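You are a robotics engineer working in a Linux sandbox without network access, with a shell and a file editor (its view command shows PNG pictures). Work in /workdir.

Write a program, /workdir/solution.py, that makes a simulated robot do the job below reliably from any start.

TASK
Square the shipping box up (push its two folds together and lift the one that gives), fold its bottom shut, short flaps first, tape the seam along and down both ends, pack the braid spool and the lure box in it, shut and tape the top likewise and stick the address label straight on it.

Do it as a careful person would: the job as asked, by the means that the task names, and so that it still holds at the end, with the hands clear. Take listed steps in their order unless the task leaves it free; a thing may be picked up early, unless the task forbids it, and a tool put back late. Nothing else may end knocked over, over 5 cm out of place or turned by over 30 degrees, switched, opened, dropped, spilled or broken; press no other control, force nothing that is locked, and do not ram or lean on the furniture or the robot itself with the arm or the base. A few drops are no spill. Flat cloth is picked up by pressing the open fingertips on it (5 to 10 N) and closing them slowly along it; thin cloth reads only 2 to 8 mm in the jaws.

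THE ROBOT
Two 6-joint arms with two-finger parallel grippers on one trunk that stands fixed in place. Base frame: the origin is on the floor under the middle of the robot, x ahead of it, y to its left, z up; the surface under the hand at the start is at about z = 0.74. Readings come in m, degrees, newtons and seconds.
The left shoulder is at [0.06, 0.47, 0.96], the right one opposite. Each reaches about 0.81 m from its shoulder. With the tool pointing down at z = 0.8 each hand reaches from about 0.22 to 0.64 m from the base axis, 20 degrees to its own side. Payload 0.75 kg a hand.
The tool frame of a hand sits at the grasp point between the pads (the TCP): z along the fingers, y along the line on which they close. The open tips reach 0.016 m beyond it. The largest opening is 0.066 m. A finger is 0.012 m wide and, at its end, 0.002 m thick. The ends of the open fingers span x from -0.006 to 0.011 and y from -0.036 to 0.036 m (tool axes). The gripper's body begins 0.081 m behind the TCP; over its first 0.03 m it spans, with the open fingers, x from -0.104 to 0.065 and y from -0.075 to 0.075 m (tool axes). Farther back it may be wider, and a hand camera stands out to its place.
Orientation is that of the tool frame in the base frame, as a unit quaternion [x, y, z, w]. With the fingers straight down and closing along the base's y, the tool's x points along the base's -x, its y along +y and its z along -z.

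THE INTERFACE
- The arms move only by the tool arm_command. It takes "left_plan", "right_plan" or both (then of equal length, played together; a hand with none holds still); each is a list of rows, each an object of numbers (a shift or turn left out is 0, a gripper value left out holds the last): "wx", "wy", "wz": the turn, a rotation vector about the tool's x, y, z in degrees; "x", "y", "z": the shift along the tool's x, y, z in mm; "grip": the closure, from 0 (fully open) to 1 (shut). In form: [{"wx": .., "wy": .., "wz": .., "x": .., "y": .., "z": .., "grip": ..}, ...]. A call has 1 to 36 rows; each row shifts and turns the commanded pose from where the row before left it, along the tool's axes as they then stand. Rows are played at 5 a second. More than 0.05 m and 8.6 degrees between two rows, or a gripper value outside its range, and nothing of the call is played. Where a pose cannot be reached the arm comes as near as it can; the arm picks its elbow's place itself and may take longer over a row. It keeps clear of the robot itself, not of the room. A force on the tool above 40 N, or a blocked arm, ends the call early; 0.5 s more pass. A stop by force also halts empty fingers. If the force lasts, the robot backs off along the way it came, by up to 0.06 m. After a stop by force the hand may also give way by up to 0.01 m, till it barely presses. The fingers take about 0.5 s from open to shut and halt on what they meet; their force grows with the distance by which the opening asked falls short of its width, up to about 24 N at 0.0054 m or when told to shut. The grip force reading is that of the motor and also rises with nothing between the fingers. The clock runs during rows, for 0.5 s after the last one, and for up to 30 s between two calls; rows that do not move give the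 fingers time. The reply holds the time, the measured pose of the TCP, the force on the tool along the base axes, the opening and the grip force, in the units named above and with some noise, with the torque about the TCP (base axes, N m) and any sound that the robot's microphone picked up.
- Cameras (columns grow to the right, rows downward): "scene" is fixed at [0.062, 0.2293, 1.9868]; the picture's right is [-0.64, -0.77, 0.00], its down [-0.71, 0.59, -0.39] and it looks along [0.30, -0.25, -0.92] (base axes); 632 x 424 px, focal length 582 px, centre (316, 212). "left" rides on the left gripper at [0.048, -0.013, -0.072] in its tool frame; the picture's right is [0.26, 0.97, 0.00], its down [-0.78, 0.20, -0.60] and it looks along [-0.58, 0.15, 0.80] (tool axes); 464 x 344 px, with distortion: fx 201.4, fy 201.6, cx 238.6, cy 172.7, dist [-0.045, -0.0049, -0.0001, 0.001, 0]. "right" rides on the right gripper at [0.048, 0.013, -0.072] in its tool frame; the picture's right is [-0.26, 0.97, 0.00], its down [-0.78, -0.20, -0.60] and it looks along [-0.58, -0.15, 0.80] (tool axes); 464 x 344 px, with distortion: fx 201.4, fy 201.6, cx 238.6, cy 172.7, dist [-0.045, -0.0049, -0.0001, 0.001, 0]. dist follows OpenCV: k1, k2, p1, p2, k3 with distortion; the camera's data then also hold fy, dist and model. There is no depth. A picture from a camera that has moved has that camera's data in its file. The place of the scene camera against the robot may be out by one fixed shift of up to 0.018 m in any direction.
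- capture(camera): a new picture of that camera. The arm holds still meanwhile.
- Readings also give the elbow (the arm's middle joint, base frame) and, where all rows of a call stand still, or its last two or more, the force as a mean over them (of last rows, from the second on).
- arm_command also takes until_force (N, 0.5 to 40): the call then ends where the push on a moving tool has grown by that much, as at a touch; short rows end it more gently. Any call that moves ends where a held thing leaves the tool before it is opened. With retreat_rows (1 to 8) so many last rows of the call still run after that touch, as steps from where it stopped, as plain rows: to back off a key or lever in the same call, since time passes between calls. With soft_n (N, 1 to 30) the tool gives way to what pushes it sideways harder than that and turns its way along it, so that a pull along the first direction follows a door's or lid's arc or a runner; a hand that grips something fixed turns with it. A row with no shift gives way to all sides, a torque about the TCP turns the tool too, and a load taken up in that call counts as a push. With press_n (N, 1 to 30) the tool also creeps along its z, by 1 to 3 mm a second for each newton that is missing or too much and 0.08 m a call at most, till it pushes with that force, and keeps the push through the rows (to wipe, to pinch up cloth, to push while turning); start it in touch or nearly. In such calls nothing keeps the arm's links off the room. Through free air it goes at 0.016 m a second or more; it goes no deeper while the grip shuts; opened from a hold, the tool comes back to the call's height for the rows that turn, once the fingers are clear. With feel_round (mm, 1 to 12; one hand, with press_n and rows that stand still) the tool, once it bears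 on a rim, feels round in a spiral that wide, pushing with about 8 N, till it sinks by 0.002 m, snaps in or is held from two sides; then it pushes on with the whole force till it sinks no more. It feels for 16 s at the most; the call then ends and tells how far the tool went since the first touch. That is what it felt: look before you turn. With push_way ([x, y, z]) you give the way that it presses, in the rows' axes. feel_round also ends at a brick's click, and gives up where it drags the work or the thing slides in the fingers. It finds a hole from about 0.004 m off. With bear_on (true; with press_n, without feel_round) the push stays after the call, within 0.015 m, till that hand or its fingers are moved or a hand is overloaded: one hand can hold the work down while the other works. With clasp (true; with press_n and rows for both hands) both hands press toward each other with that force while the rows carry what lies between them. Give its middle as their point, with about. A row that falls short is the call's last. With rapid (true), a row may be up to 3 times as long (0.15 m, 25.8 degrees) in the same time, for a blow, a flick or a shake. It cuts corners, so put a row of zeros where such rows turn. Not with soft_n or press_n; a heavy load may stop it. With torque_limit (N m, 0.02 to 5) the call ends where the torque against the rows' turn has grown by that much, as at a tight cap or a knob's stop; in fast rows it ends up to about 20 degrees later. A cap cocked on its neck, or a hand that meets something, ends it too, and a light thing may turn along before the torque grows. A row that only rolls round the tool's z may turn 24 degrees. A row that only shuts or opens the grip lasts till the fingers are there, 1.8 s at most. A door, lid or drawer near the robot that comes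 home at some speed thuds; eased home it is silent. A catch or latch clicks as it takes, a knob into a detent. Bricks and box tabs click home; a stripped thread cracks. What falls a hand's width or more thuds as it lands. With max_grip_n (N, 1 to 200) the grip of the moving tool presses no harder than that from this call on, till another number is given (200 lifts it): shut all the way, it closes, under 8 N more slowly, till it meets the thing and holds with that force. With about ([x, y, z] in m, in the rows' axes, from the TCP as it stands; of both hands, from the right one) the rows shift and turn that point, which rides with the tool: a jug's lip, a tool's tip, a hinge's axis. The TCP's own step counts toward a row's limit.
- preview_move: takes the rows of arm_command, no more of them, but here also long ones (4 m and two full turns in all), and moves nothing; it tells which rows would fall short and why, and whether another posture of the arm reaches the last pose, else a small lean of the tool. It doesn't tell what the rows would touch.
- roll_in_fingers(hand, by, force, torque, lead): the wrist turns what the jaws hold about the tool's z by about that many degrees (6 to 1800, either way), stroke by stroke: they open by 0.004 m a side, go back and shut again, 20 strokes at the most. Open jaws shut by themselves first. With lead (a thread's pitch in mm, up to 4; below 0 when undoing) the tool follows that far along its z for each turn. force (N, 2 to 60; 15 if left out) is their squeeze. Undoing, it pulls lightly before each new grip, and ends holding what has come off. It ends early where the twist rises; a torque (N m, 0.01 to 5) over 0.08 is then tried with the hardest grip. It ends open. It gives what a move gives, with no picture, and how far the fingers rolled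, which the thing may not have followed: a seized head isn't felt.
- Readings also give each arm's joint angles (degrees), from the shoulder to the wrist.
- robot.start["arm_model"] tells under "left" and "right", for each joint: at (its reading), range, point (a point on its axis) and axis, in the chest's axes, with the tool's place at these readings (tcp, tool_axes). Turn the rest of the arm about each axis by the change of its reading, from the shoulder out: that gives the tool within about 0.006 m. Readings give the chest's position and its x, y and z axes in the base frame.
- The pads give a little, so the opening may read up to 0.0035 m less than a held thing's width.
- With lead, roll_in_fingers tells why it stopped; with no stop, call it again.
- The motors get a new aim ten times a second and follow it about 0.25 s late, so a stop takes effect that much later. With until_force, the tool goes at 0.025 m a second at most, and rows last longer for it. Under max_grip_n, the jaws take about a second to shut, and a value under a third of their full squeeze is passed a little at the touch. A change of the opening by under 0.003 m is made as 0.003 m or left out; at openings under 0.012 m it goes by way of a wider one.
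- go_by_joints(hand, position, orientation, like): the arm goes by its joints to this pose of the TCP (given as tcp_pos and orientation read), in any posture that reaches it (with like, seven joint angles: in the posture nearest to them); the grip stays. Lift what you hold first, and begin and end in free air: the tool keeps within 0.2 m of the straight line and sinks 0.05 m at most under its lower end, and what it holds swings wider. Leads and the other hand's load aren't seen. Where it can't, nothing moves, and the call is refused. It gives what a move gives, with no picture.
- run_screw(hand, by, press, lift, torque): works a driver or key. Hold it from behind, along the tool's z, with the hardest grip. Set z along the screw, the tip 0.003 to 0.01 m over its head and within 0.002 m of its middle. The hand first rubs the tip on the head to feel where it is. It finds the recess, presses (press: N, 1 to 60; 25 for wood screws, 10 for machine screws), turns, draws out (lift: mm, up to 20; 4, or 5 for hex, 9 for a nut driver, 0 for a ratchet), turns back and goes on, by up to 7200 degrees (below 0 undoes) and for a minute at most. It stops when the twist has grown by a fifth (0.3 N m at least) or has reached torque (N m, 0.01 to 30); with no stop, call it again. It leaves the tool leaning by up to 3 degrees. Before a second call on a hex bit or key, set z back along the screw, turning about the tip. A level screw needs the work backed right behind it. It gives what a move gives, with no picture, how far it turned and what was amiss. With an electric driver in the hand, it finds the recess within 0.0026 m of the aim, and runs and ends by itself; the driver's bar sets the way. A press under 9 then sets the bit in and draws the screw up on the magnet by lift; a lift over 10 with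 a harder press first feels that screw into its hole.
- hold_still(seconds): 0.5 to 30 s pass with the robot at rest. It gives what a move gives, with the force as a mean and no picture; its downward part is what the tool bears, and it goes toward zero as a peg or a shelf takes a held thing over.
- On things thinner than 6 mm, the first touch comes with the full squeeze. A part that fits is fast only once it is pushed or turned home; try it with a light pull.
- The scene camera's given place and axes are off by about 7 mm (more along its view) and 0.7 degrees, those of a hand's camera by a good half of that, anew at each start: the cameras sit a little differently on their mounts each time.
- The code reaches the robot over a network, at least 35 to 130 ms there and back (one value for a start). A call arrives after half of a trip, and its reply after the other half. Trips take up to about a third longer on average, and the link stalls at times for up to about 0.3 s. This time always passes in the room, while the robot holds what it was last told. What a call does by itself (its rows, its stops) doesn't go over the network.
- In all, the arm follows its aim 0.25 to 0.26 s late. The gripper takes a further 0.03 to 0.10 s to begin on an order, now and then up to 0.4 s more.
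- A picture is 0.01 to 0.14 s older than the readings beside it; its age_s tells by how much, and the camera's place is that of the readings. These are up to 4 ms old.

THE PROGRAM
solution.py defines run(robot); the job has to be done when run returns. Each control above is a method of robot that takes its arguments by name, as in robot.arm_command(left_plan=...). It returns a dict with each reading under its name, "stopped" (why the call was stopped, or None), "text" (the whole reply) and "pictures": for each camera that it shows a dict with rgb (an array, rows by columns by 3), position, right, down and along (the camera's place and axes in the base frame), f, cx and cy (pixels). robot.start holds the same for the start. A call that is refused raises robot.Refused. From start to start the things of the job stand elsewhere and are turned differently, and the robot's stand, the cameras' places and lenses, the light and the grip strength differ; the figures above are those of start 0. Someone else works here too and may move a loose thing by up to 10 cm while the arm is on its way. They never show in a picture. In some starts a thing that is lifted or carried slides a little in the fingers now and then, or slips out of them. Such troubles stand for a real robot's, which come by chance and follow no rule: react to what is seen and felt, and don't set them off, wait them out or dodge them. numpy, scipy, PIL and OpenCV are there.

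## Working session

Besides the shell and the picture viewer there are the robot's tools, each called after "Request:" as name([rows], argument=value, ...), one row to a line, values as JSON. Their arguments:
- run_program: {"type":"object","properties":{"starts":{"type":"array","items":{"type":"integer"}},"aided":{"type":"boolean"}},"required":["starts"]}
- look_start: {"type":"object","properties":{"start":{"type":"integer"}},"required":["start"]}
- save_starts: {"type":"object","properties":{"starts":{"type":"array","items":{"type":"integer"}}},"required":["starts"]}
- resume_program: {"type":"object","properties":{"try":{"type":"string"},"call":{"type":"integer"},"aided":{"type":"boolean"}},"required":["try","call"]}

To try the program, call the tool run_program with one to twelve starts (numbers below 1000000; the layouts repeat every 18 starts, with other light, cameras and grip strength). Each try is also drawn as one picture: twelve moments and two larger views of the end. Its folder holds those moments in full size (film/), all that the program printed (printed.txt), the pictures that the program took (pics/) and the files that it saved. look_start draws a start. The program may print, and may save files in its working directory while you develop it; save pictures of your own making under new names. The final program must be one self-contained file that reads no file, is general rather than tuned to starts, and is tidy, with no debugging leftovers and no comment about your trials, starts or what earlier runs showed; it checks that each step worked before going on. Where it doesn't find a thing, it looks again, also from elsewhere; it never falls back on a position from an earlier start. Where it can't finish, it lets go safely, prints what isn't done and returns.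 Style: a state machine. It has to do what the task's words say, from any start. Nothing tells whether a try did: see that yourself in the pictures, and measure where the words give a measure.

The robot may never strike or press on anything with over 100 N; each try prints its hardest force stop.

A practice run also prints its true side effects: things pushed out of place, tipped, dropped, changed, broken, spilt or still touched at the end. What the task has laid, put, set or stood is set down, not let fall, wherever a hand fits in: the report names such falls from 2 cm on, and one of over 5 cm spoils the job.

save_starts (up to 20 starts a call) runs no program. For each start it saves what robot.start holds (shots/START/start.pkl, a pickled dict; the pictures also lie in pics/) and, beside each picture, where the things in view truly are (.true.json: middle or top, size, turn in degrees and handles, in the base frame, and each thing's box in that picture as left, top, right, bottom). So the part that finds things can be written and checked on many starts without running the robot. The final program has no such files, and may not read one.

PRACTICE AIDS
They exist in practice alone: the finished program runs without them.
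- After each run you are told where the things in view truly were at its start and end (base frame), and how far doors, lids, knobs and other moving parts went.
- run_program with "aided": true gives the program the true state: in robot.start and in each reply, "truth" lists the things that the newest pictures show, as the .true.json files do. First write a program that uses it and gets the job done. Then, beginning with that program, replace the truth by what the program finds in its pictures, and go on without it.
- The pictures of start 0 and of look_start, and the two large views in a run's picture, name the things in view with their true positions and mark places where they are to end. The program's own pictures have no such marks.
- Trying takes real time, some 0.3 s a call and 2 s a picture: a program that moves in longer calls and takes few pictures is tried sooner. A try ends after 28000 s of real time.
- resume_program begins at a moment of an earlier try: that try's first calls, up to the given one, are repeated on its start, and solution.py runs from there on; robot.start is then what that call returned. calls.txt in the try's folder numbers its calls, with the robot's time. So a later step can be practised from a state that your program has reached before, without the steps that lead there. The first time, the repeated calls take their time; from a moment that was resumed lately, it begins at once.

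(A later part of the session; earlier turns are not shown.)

View /tmp/sheet.png

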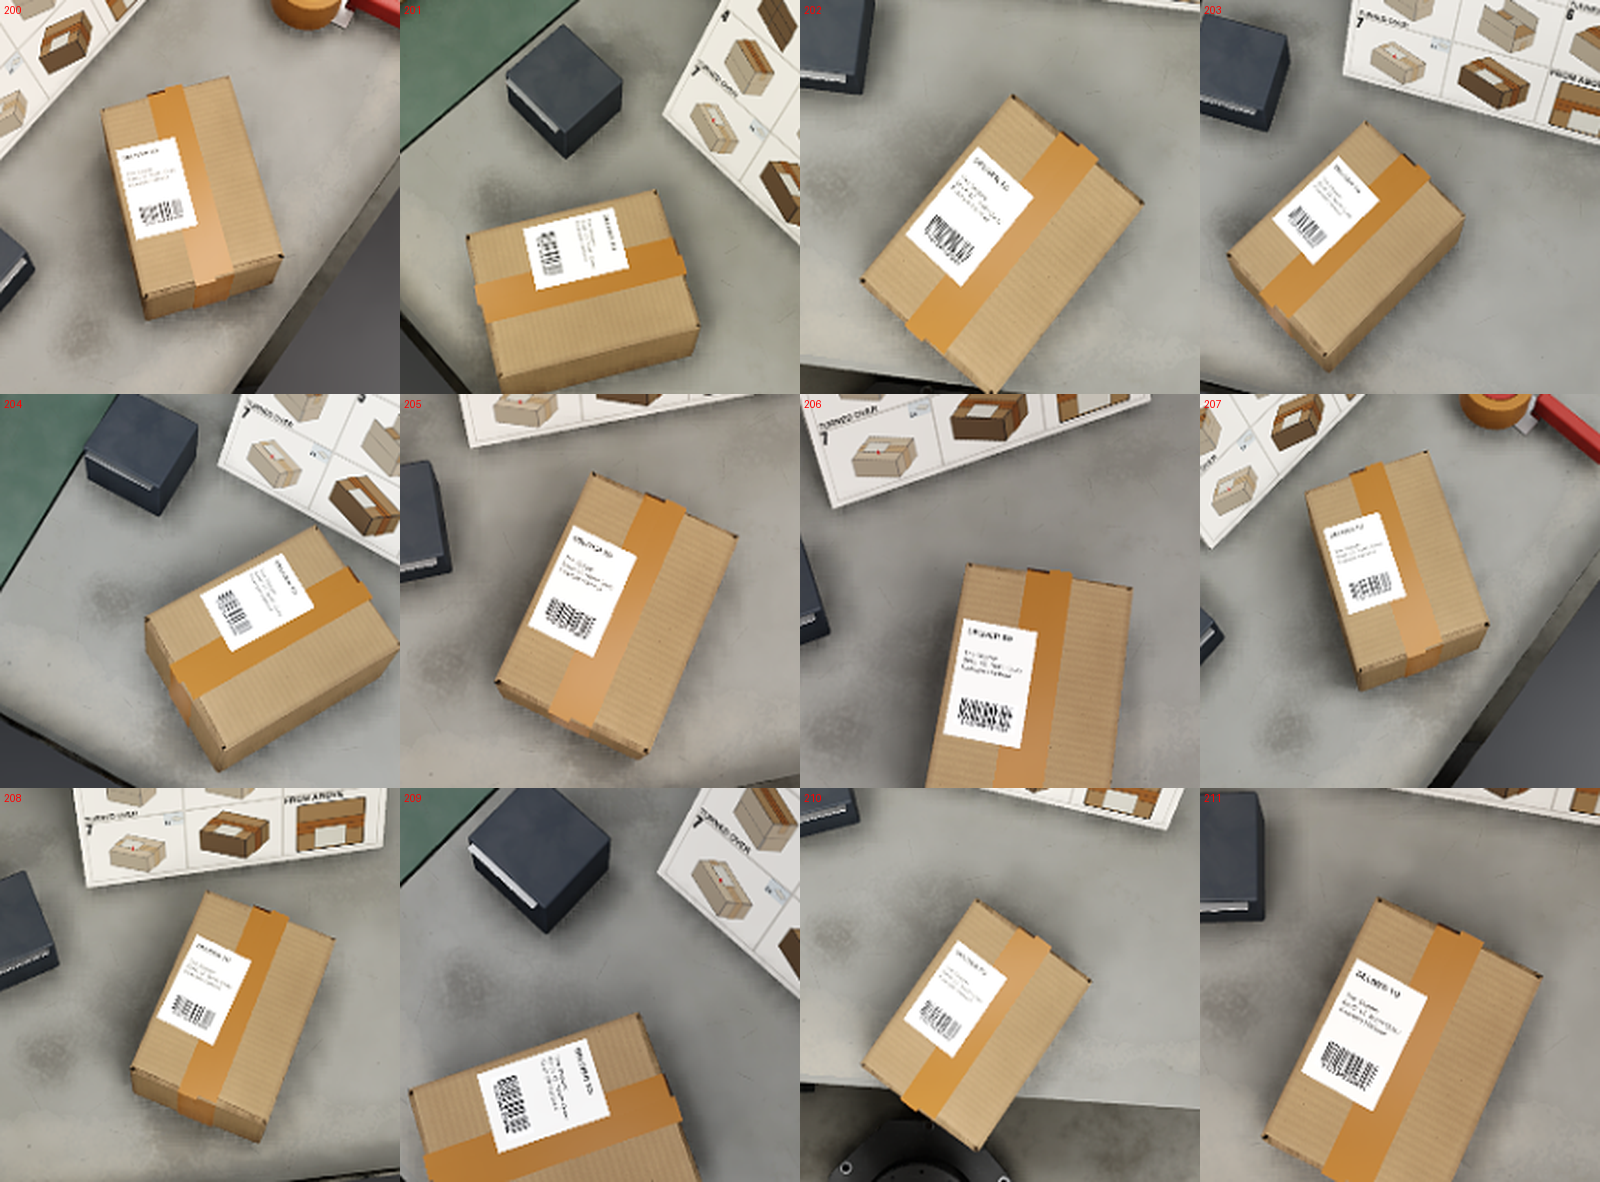

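```bash
cd /workdir && grep -n "^def \|^class \|    def " src/d_job.py | head -120
```

```text
36:def spread(place=0.0, height=0.0, yaw=0.0, tilt=0.0, corner=0.0, flaps=0.0):
40:def at_work(box):
45:class Job:
48:    def __init__(self, robot):
59:    def run(self):
67:    def step(self, state):
76:    def tries(self, state=None):
81:    def recover(self):
108:    def set_down(self):
118:    def give_up(self):
125:    def leave(self):
128:    def find_box(self):
152:    def see_box(self, cameras, *guesses, search=True, scan=(), **spreads):
176:    def take_past_box(self, *cameras):
183:    def confirmed(self, thing, pictures, pose):
188:    def gripped_as_seen(self, hand, thing, pose):
196:    def box_has_moved(self, *cameras):
200:    def overlook(self, middle):
206:    def inspect(self, scan=range(4)):
212:    def look_left(self):
218:    def look_right(self):
223:    def park(self, *hands):
228:    def survey(self):
252:    def place_blank(self):
262:        def holds(z):
278:    def push_folds(self):
282:        def hands(up):
297:    def squeeze(self, force, across):
301:    def lift_fold(self):
308:        def push(corner, force, out=0.0):
335:    def check_open(self):
344:    def pinch_flap(self):
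356:    def pinches_card(self, hand):
359:    def check_pinch(self, *hands):
363:    def lift_blank(self):
379:    def take_front_flap(self):
398:    def open_box(self):
414:    def pinch_along(self, boxes):
419:    def take_flaps(self, *hands):
432:    def release_flaps(self, *hands):
436:    def move_box(self, goal, *hands):
447:    def check_square(self):
457:    def shut_end(self):
462:    def fold_short_flaps(self):
481:    def fold_long_flaps(self):
521:    def hold_flaps(self):
527:    def check_flaps(self):
542:    def straddle_flaps(self, across):
551:    def fetch_gun(self):
587:    def right_gun(self):
607:    def holds_gun(self):
610:    def gun_pose(self, along, up, tilt, flex=0.0):
616:    def roll(self, along, up, tilt, push=(0, 0), flex=0.0, step=0.008):
627:    def see_roller(self, *cameras):
644:    def start_tape(self):
675:    def brace(self, force):
680:    def roll_on(self, along, tilt):
684:    def finish_tape(self):
712:    def roll_near_end(self, up, push):
723:    def return_gun(self):
751:    def check_gun(self):
758:    def check_tape(self):
771:    def turn_over(self):
782:        def hands(key, gap=0.0, up=0.0):
805:    def place_box(self):
820:    def find_item(self, pictures, *near):
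829:    def pick_item(self):
859:    def holds(self, item):
862:    def place_item(self):
865:        def over(z, leaning=25, across=-0.03):
890:    def put_item_back(self):
900:    def next_item(self):
907:    def look_inside(self):
920:    def pick_label(self):
928:        def pinch(x, z):
946:    def make_room(self):
957:    def lay_label(self):
963:        def over(along, up):
988:    def see_label(self):
997:    def press_label(self):
1010:def run(robot):
```

```bash
cd /workdir && ls runs/126_start202/pics | grep png | tr '\n' ' '
```

```text
000_left.png 000_right.png 000_scene.png 005_scene.png 007_left.png 011_left.png 013_left.png 017_left.png 020_left.png 022_left.png 025_left.png 028_left.png 033_right.png 035_right.png 038_right.png 042_right.png 045_right.png 048_right.png 052_right.png 054_right.png 057_scene.png 062_left.png 063_scene.png 066_right.png 067_scene.png 068_scene.png 069_left.png 070_right.png 074_scene.png 075_left.png 076_right.png 085_scene.png 086_left.png 087_right.png 089_scene.png 090_left.png 091_right.png 136_scene.png 137_left.png 138_right.png 150_scene.png 151_left.png 166_scene.png 167_left.png 168_right.png 170_scene.png 177_scene.png 178_left.png 179_right.png 219_scene.png 221_right.png 222_scene.png 224_right.png 228_right.png 235_right.png 236_left.png 238_right.png 239_left.png 246_right.png 247_left.png 249_right.png 250_left.png 256_right.png 257_left.png 261_scene.png 264_right.png 267_right.png 274_right.png 276_right.png 278_right.png 280_right.png 283_right.png 285_right.png 287_right.png 298_right.png 306_right.png 311_scene.png 312_left.png 313_right.png 316_scene.png 335_scene.png 336_left.png 337_right.png 340_left.png 341_scene.png 346_left.png 350_left.png 353_scene.png 354_left.png 367_left.png 368_scene.png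 372_left.png 378_left.png 381_scene.png 382_left.png 395_scene.png 396_left.png 397_right.png 405_scene.png 406_left.png 407_right.png 409_scene.png 415_scene.png 416_left.png 417_right.png 455_scene.png 457_right.png 458_scene.png 460_right.png 466_right.png 472_right.png 473_left.png 475_right.png 476_left.png 483_right.png 484_left.png 487_right.png 488_left.png 493_right.png 494_left.png 498_scene.png 501_right.png 504_right.png 511_right.png 513_right.png 515_right.png 517_right.png 519_right.png 521_right.png 523_right.png 525_right.png 536_right.png 544_right.png 548_scene.png 549_left.png 550_right.png 553_left.png 554_scene.png 557_left.png 558_scene.png 569_scene.png 570_right.png 574_right.png 575_scene.png 577_right.png 578_scene.png 592_scene.png 593_right.png 606_scene.png 607_right.png 
```

```bash
cd /workdir && sed -n 1,130p src/d_job.py; sed -n 640,772p src/d_job.py
```

```text
# ----------------------------------------------------------------------------------- the job

# The joint angles from which each hand's camera looks at the flat box for the calibration.
SURVEY = {'left': ((-61, -2, 123, -14, 19, 8), (-63, 18, 97, 18, 23, 107), (-82, 41, 57, 41, 61, 147),
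                   (-37, 37, 58, -25, 66, 123), (-45, 39, 54, -35, 84, -4), (-31, 38, 67, -56, 75, -26),
                   (-44, 1, 127, -110, 19, -94), (-82, 39, 60, 30, 63, -91)),
          'right': ((67, -28, 148, -53, 51, -31), (57, -9, 125, -35, 44, -105), (77, 38, 63, -51, 105, -92),
                    (83, 35, 64, -30, 89, 142), (17, 34, 69, 35, 91, 86), (-14, -26, 150, 66, 48, 133),
                    (37, -43, 149, 18, 36, 53), (9, -26, 147, 55, 54, -2))}
FLAT_Z, BOTTOM_UP_Z, TOP_UP_Z = 0.747, 0.876, 0.793
PACK_PLACE = V(0.36, -0.09, TOP_UP_Z)
LABEL_ASIDE = 0.041
MOST_VISITS = 7
OWN_FLAP = {'left': FRONT, 'right': BACK}

STEPS = ('square the box up', 'fold the bottom shut', 'tape the bottom', 'pack the box',
         'fold the top shut', 'tape the top', 'stick the label on')

# Where the job goes on once the hands are free again after trouble in a state, if not in that state itself.
AFTER_TROUBLE = {
    'place_blank': 'find_box', 'push_folds': 'check_open', 'lift_fold': 'check_open', 'check_open': 'find_box',
    'pinch_flap': 'check_open', 'lift_blank': 'find_box',
    'take_front_flap': 'find_box', 'open_box': 'find_box', 'check_square': 'find_box', 'turn_over': 'find_box',
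    'place_box': 'find_box', 'place_item': 'place_box', 'fold_short_flaps': 'shut_end', 'fold_long_flaps': 'shut_end',
    'hold_flaps': 'check_tape', 'fetch_gun': 'return_gun', 'start_tape': 'return_gun', 'finish_tape': 'return_gun',
    'right_gun': 'fetch_gun', 'put_item_back': 'place_box', 'make_room': 'pick_label', 'check_flaps': 'shut_end'}

# An item is gripped `offset` from its middle, and set down `along` the box with the hand at a `tilt` to the far wall.
Item = namedtuple('Item', 'thing width symmetry offset along tilt')
ITEMS = (Item(LURE, 0.045, 180, 0.03, 0.046, 8), Item(SPOOL, 0.056, 15, 0.003, -0.014, 0))
FALLEN = {LURE: [Item(LURE_ON_SIDE, 0.035, 180, 0.03, 0.046, 8)], SPOOL: []}


def spread(place=0.0, height=0.0, yaw=0.0, tilt=0.0, corner=0.0, flaps=0.0):
    return np.r_[place, place, height, yaw, tilt, tilt, corner, np.broadcast_to(flaps, 4), np.zeros(4)]


def at_work(box):
    """The standing box at the place where its ends are shut."""
    return box.moved((0.39, -0.115, box.middle[2]), rot(Z, -35) @ STANDING)


class Job:
    """The state machine: each state does one step, checks it, and returns the next state."""

    def __init__(self, robot):
        self.body = Body(robot)
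        self.eyes = Eyes(self.body)
        self.box, self.end = Box((0.42, -0.17, FLAT_Z), FLAT, 2), 0
        self.overbend = 144
        self.pictures = self.hanging = self.item = self.picked = None
        self.gun_home = self.upturned = self.held = self.seat = self.aside = self.level = None
        self.gun_astray, self.packed, self.slant = False, 0, 0.0
        self.bearing, self.way_back = (), []
        self.state, self.failed, self.done, self.visits = 'survey', None, 0, {}

    def run(self):
        while self.state:
            key = self.state, self.end + self.packed
            self.visits[key] = self.visits.get(key, 0) + 1
            self.state = self.step(self.state) if self.visits[key] <= MOST_VISITS else self.give_up()
        undone = STEPS[self.done:] + ('put the tape gun back',) * self.gun_astray
        print('Not done: ' + ', '.join(undone) if undone else 'The box is packed, taped and labelled.')

    def step(self, state):
        try:
            return getattr(self, state)()
        except (Trouble, self.body.robot.Refused) as trouble:
            print(f'Trouble in {state}: {trouble}')
            if state != 'recover':
                self.failed = state
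            return 'recover'

    def tries(self, state=None):
        return self.visits.get((state or self.state, self.end + self.packed), 0)

    # ---- getting out of trouble

    def recover(self):
        """Sets down and lets go what the hands bear, and takes them up into free air."""
        body = self.body
        with contextlib.suppress(Blocked):
            self.set_down()
        body.relax(*HANDS)
        for hand in HANDS:
            astride = self.failed == 'pinch_flap' and hand == 'right'
            if astride or (self.pinches_card(hand) and self.failed != 'lay_label'):
                self.release_flaps(hand)
            elif hand in self.bearing:
                body.move(rows=8, grip={hand: 0}, max_grip_n=200, **{hand: backed(body.want(hand), 0.005)})
        self.bearing = ()
        low = [hand for hand in HANDS if steps_between(body.want(hand), PARK[hand], 0.05, 20) > 1]
        for back in (0.03, 0) if low else ():
            lift = np.clip(1.14 - min(body.want(hand)[0][2] for hand in low), 0, 0.12)
            clear = {hand: shifted(backed(body.want(hand), back), lift * Z) for hand in low}
            with contextlib.suppress(Blocked):
                body.move(0.015, **{hand: within_reach(hand, pose) for hand, pose in clear.items()})
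                break
        for hand in HANDS:
            try:
                body.reset(hand)
            except body.robot.Refused:
                body.reset(hand, PARK[hand])
        return AFTER_TROUBLE.get(self.failed, self.failed)

    def set_down(self):
        body = self.body
        way_back, self.way_back = self.way_back, []
        if way_back and self.pinches_card('right'):
            self.park('left')
            body.play(right=way_back)
        while self.bearing and all(body.lag(hand)[2] < 0.007 and hand_points(body.want(hand))[:, 2].min() > 0.755
                                   for hand in self.bearing):
            body.shift(0.005, **dict.fromkeys(self.bearing, -0.01 * Z))

    def give_up(self):
        self.failed = None
        self.step('recover')
        if self.holds_gun():
            self.step('return_gun')
        self.step('leave')

    def leave(self):
        self.park(*HANDS)

    def find_box(self):
        """Seeks the box in each posture that it can have now, and goes on from the one that it has."""
        if self.done < 3:
        self.held = held if slipped else self.seat
        m, S = self.box.rim()
        return S.T @ (origin + G @ ROLLER - m)

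    def start_tape(self):
        """Sticks the tape on the far end, and rolls it up that and over the edge."""
        self.aside = 0.0
        self.body.swing(0.9, right=self.gun_pose(0.16, 0.035, 0))
        self.see_roller('left')
        self.roll(0.165, -0.015, -10, step=0.015)
        self.see_roller('left')
        self.roll(0.155, -0.05, -15, step=0.015)
        self.brace(3)
        rips, more = self.body.rips, 0
        for up, tilt, laid in ((-0.048, -14, 0), (-0.042, -12, 1), (-0.022, -7, 2), (0, 0, 2)):
            for more in range(more, 5):
                self.roll(0.136, up, tilt, (-3.3 - 0.6 * more, 0), 6.5 + more)
                if self.body.rips >= rips + laid:
                    break
        wall, _, height = self.see_roller('left')
        self.box.middle += np.clip(wall - 0.129, -0.02, 0) * self.box.rim()[1][:, 0]
        while height < 0.008 and up < 0.05:
            up += np.clip(0.012 - height, 0.005, 0.015)
            self.roll(0.133, up, 2, (-1.5, 0), 3)
            height = self.see_roller('left')[2]
        self.brace(0)
        for along in (0.101, 0.088, 0.075):
            self.level, up = 0.014, up + 0.004
            self.roll(along, up, 0)
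            self.roll(along - 0.004, self.level, 0, (0, -5))
            self.roll_on(0.07, 0)
            if self.see_roller('left')[0] < 0.098:
                return 'finish_tape'
        raise Trouble('the roller does not get over the edge')

    def brace(self, force):
        """The left hand pushes along the seam, against the gun."""
        self.body.press('left', force * self.box.rim()[1][:, 0] - 2.3 * abs(force) * Z)
        self.body.move(rows=4, left=self.body.want('left'))

    def roll_on(self, along, tilt):
        self.level += np.clip(self.body.lag('right')[2], -0.004, 0.004)
        self.roll(along, self.level, tilt, (0, -5))

    def finish_tape(self):
        """The left hand moves aside; the gun goes on along the seam and down the near end, and cuts the tape."""
        body = self.body
        rim = self.box.rim()
        body.relax('left')
        body.shift(0.012, left=rim[1] @ V(-0.01, 0, 0.05))
        body.move(left=side_hold(rim, 0.03))
        body.move(0.01, left=side_hold(rim, -0.008))
        self.see_box(['scene'], place=0.008, yaw=3)
        for along, tilt in ((0.04, 10), (0, 18), (-0.04, 24), (-0.08, 30), (-0.112, 42)):
            self.roll_on(along, tilt)
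            if along in (0, -0.08):
                self.see_roller()
        self.aside += 0.004
        self.roll(-0.124, self.level - 0.004, 52, (0, -3))
        self.roll(-0.135, -0.002, 60, (0, -2))
        rips, push = body.rips, 1.8
        self.roll(-0.136, -0.016, 66, (1.2, -1))
        self.brace(-2)
        for up, laid in ((-0.016, 1), (-0.026, 2), (-0.037, 2), (-0.047, 3), (-0.053, 3)):
            for push in np.arange(push, 4.01, 0.44):
                self.roll_near_end(up, push)
                if body.rips >= rips + laid:
                    break
        for along, up, tilt in ((-0.17, -0.045, 58), (-0.19, -0.005, 35), (-0.22, 0.065, 15)):
            self.roll(along, up, tilt)
        return 'return_gun'

    def roll_near_end(self, up, push):
        """Pushes the roller on the near end. Where that swings the gun aside in the fingers, lines it up anew."""
        held = self.held
        self.roll(-0.139 + 0.003 * push, up, 68, (push, 0))
        self.see_roller()
        if self.held[1][2, 0] < held[1][2, 0] - 0.04:
            self.roll(-0.139, up, 68)
            self.roll(-0.139 + 0.003 * push, up, 68, (push, 0))
        else:
            self.held = held

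    def return_gun(self):
        """Sets the gun's nose down where it lay, and lowers the handle in a light grip."""
        body, home = self.body, self.gun_home
        body.relax('left')
        body.shift(0.015, left=0.05 * Z)
        body.swing(self.box.middle[2] + 0.1, left=PARK['left'])
        if not self.holds_gun():
            return 'check_gun' if home else 'check_tape'
        body.press('right', 4 * Z)
        self.aside = -0.2
        if body.want('right')[0][0] < 0.3:
            body.move(right=self.gun_pose(-0.1, 0.06, 0))
        if body.want('right')[0][1] > -0.35:
            body.move(right=self.gun_pose(0.1, max(0.04, 0.95 - self.box.rim()[0][2]), 0))
        body.swing(0.9, right=gun_aloft(home))
        self.see_roller()
        tip = np.maximum(self.held[1].T @ (TIP - self.held[0]), (-1, -1, -0.02))
        raised = math.degrees(math.asin(self.held[1][2, 0]))
        body.move(right=backed(gun_grip(home, raised, tip), 0.02))
        body.press('right', 2 * Z)
        body.move(0.006, right=gun_grip(home, raised, tip))
        body.grip(10, right=1)
        body.play(right=[gun_grip(home, angle, tip) for angle in np.linspace(raised, 0, 17)])
        body.relax('right')
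        body.grip(200, right=0)
        body.shift(right=0.1 * Z)
        return 'check_gun'

    def check_gun(self):
        self.body.relax('right')
        self.body.swing(self.box.middle[2] + 0.12, {'right': 0}, right=backed(gun_grip(self.gun_home, 0), 0.1))
        gun, share = GUN.refit(self.eyes.take('right'), self.gun_home)
        self.gun_astray = bool(share < 0.5 or steps_between(self.gun_home, gun, 0.025, 14) > 1)
        return 'fetch_gun' if self.gun_astray and self.tries() < 4 else 'check_tape'

    def check_tape(self):
        rim = self.box.rim()
        self.body.swing(rim[0][2] + 0.1, dict.fromkeys(HANDS, 0), **{hand: end_look(hand, rim) for hand in HANDS})
        box = self.see_box(['scene', *HANDS], scan=[FRONT, BACK], place=0.015, yaw=5, flaps=(4, 0, 4, 0))
        places = [(along, 0) for along in np.linspace(-0.1, 0.1, 6)]
        places += itertools.product((-0.122, 0.122), (0.014, 0.03, 0.047)[:3 if self.tries('finish_tape') < 3 else 2])
        if all([tape_shown(self.pictures, box.rim(), *place) for place in places]):
            box.flaps[:4], self.done = 90, 3 + 3 * self.end
            return 'pick_label' if self.end else 'turn_over'
        return 'hold_flaps'

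    # ---- packing

    def turn_over(self):
        """Clasps the box between the two hands, lifts it, turns it over and sets it down on its bottom."""
```

```bash
cd /workdir && cat > /tmp/ends.py <<'EOF'
import sys,glob,os
from PIL import Image, ImageDraw
tr=sys.argv[1]; starts=[int(s) for s in sys.argv[2:]]
rows=[]
for s in starts:
    fs=sorted(glob.glob(f'runs/{tr}_start{s}/pics/*.png'),key=lambda f:int(os.path.basename(f).split('_')[0]))
    k=[os.path.basename(f).split('_')[1][0] for f in fs]
    row=[]
    for i in range(6,len(fs)-2):
        if ''.join(k[i:i+3])=='slr' and ''.join(k[i-5:i])=='rrrrr' and i>40:
            for j in (1,2):
                im=Image.open(fs[i+j]).convert('RGB').resize((280,208))
                ImageDraw.Draw(im).text((4,4),f'{s} {os.path.basename(fs[i+j])}',fill=(255,0,0))
                row.append(im)
    rows.append(row); print(s,len(row)//2)
W=max(len(r) for r in rows)
sh=Image.new('RGB',(280*W,208*len(rows)))
for y,r in enumerate(rows):
    for x,im in enumerate(r): sh.paste(im,(x*280,y*208))
sh.save('/tmp/ends.png')
EOF
python3 /tmp/ends.py 126 200 201 202 203 204 205
```

```text
200 3
201 3
202 2
203 2
204 2
205 2
```

View /tmp/ends.png

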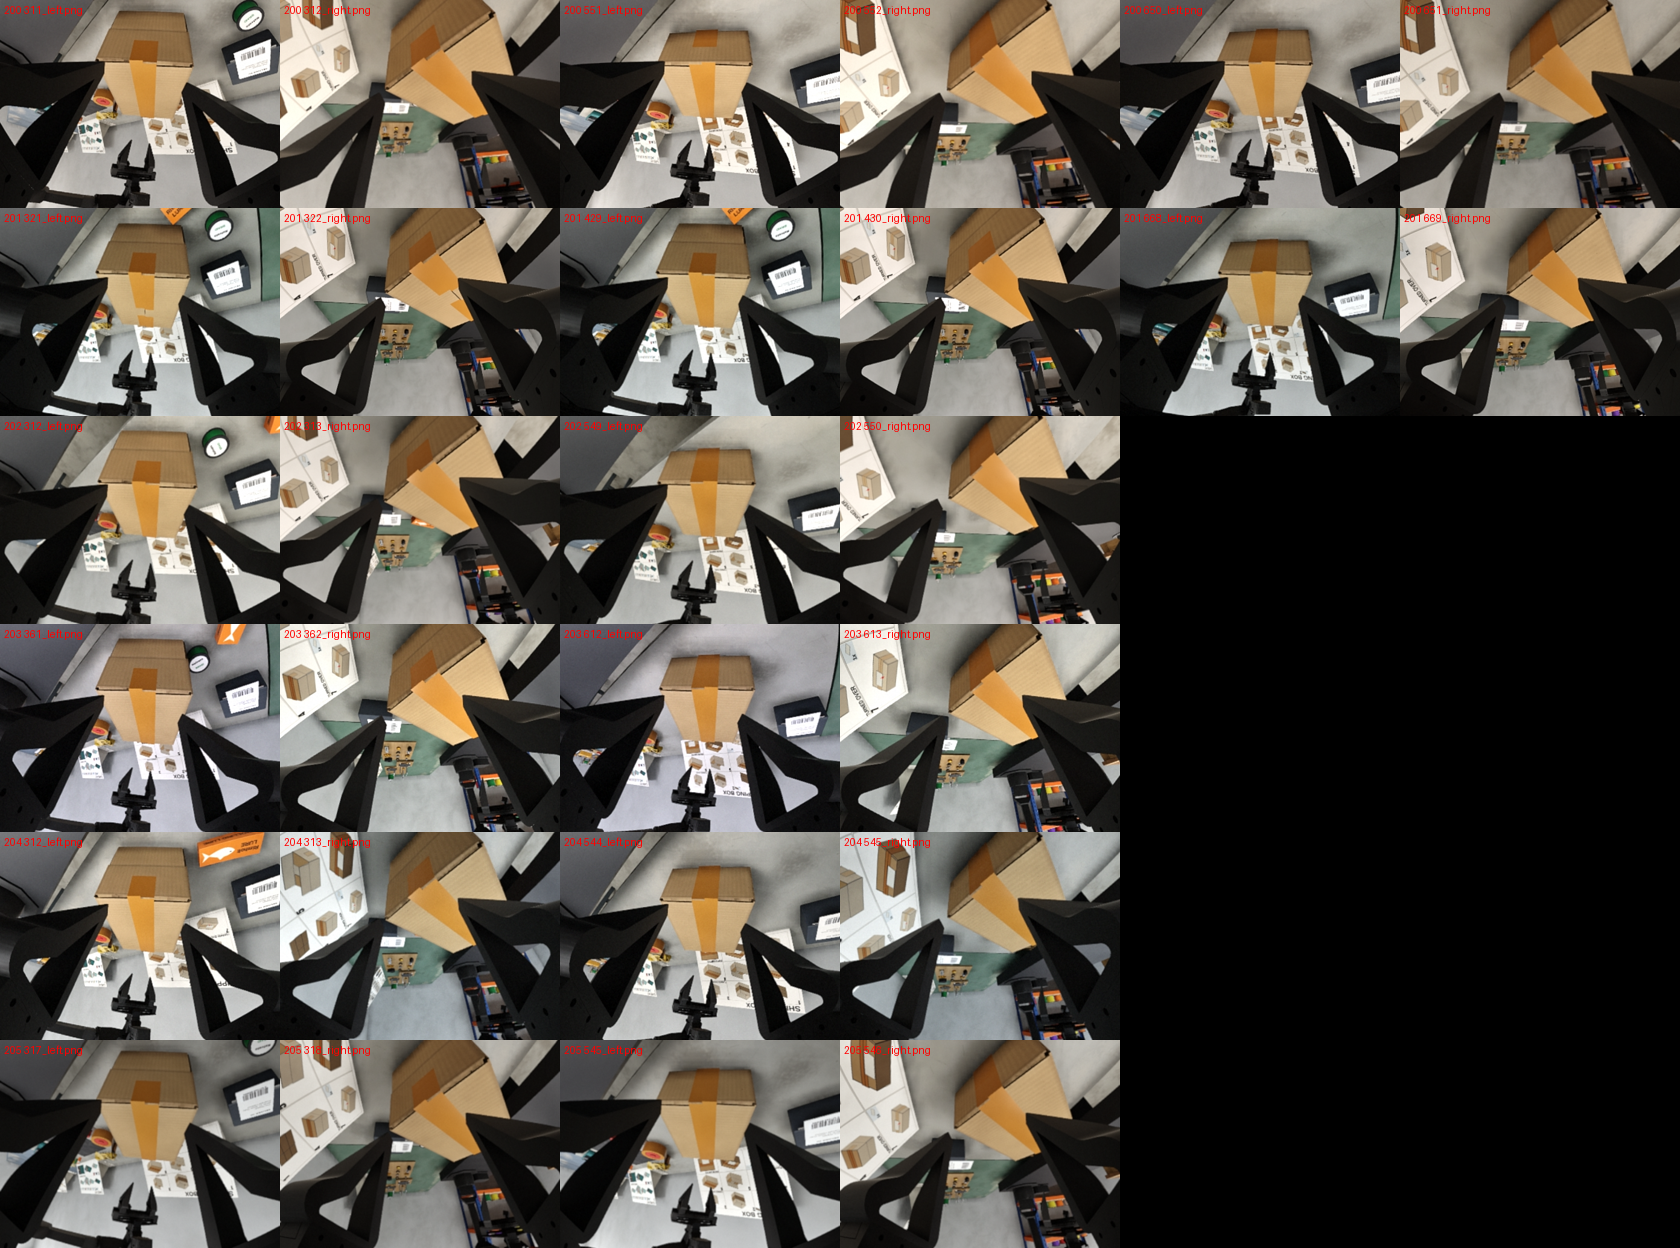

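```bash
cd /workdir && python3 /tmp/ends.py 126 206 207 208 209 210 211
```

```text
206 2
207 2
208 2
209 2
210 2
211 2
```

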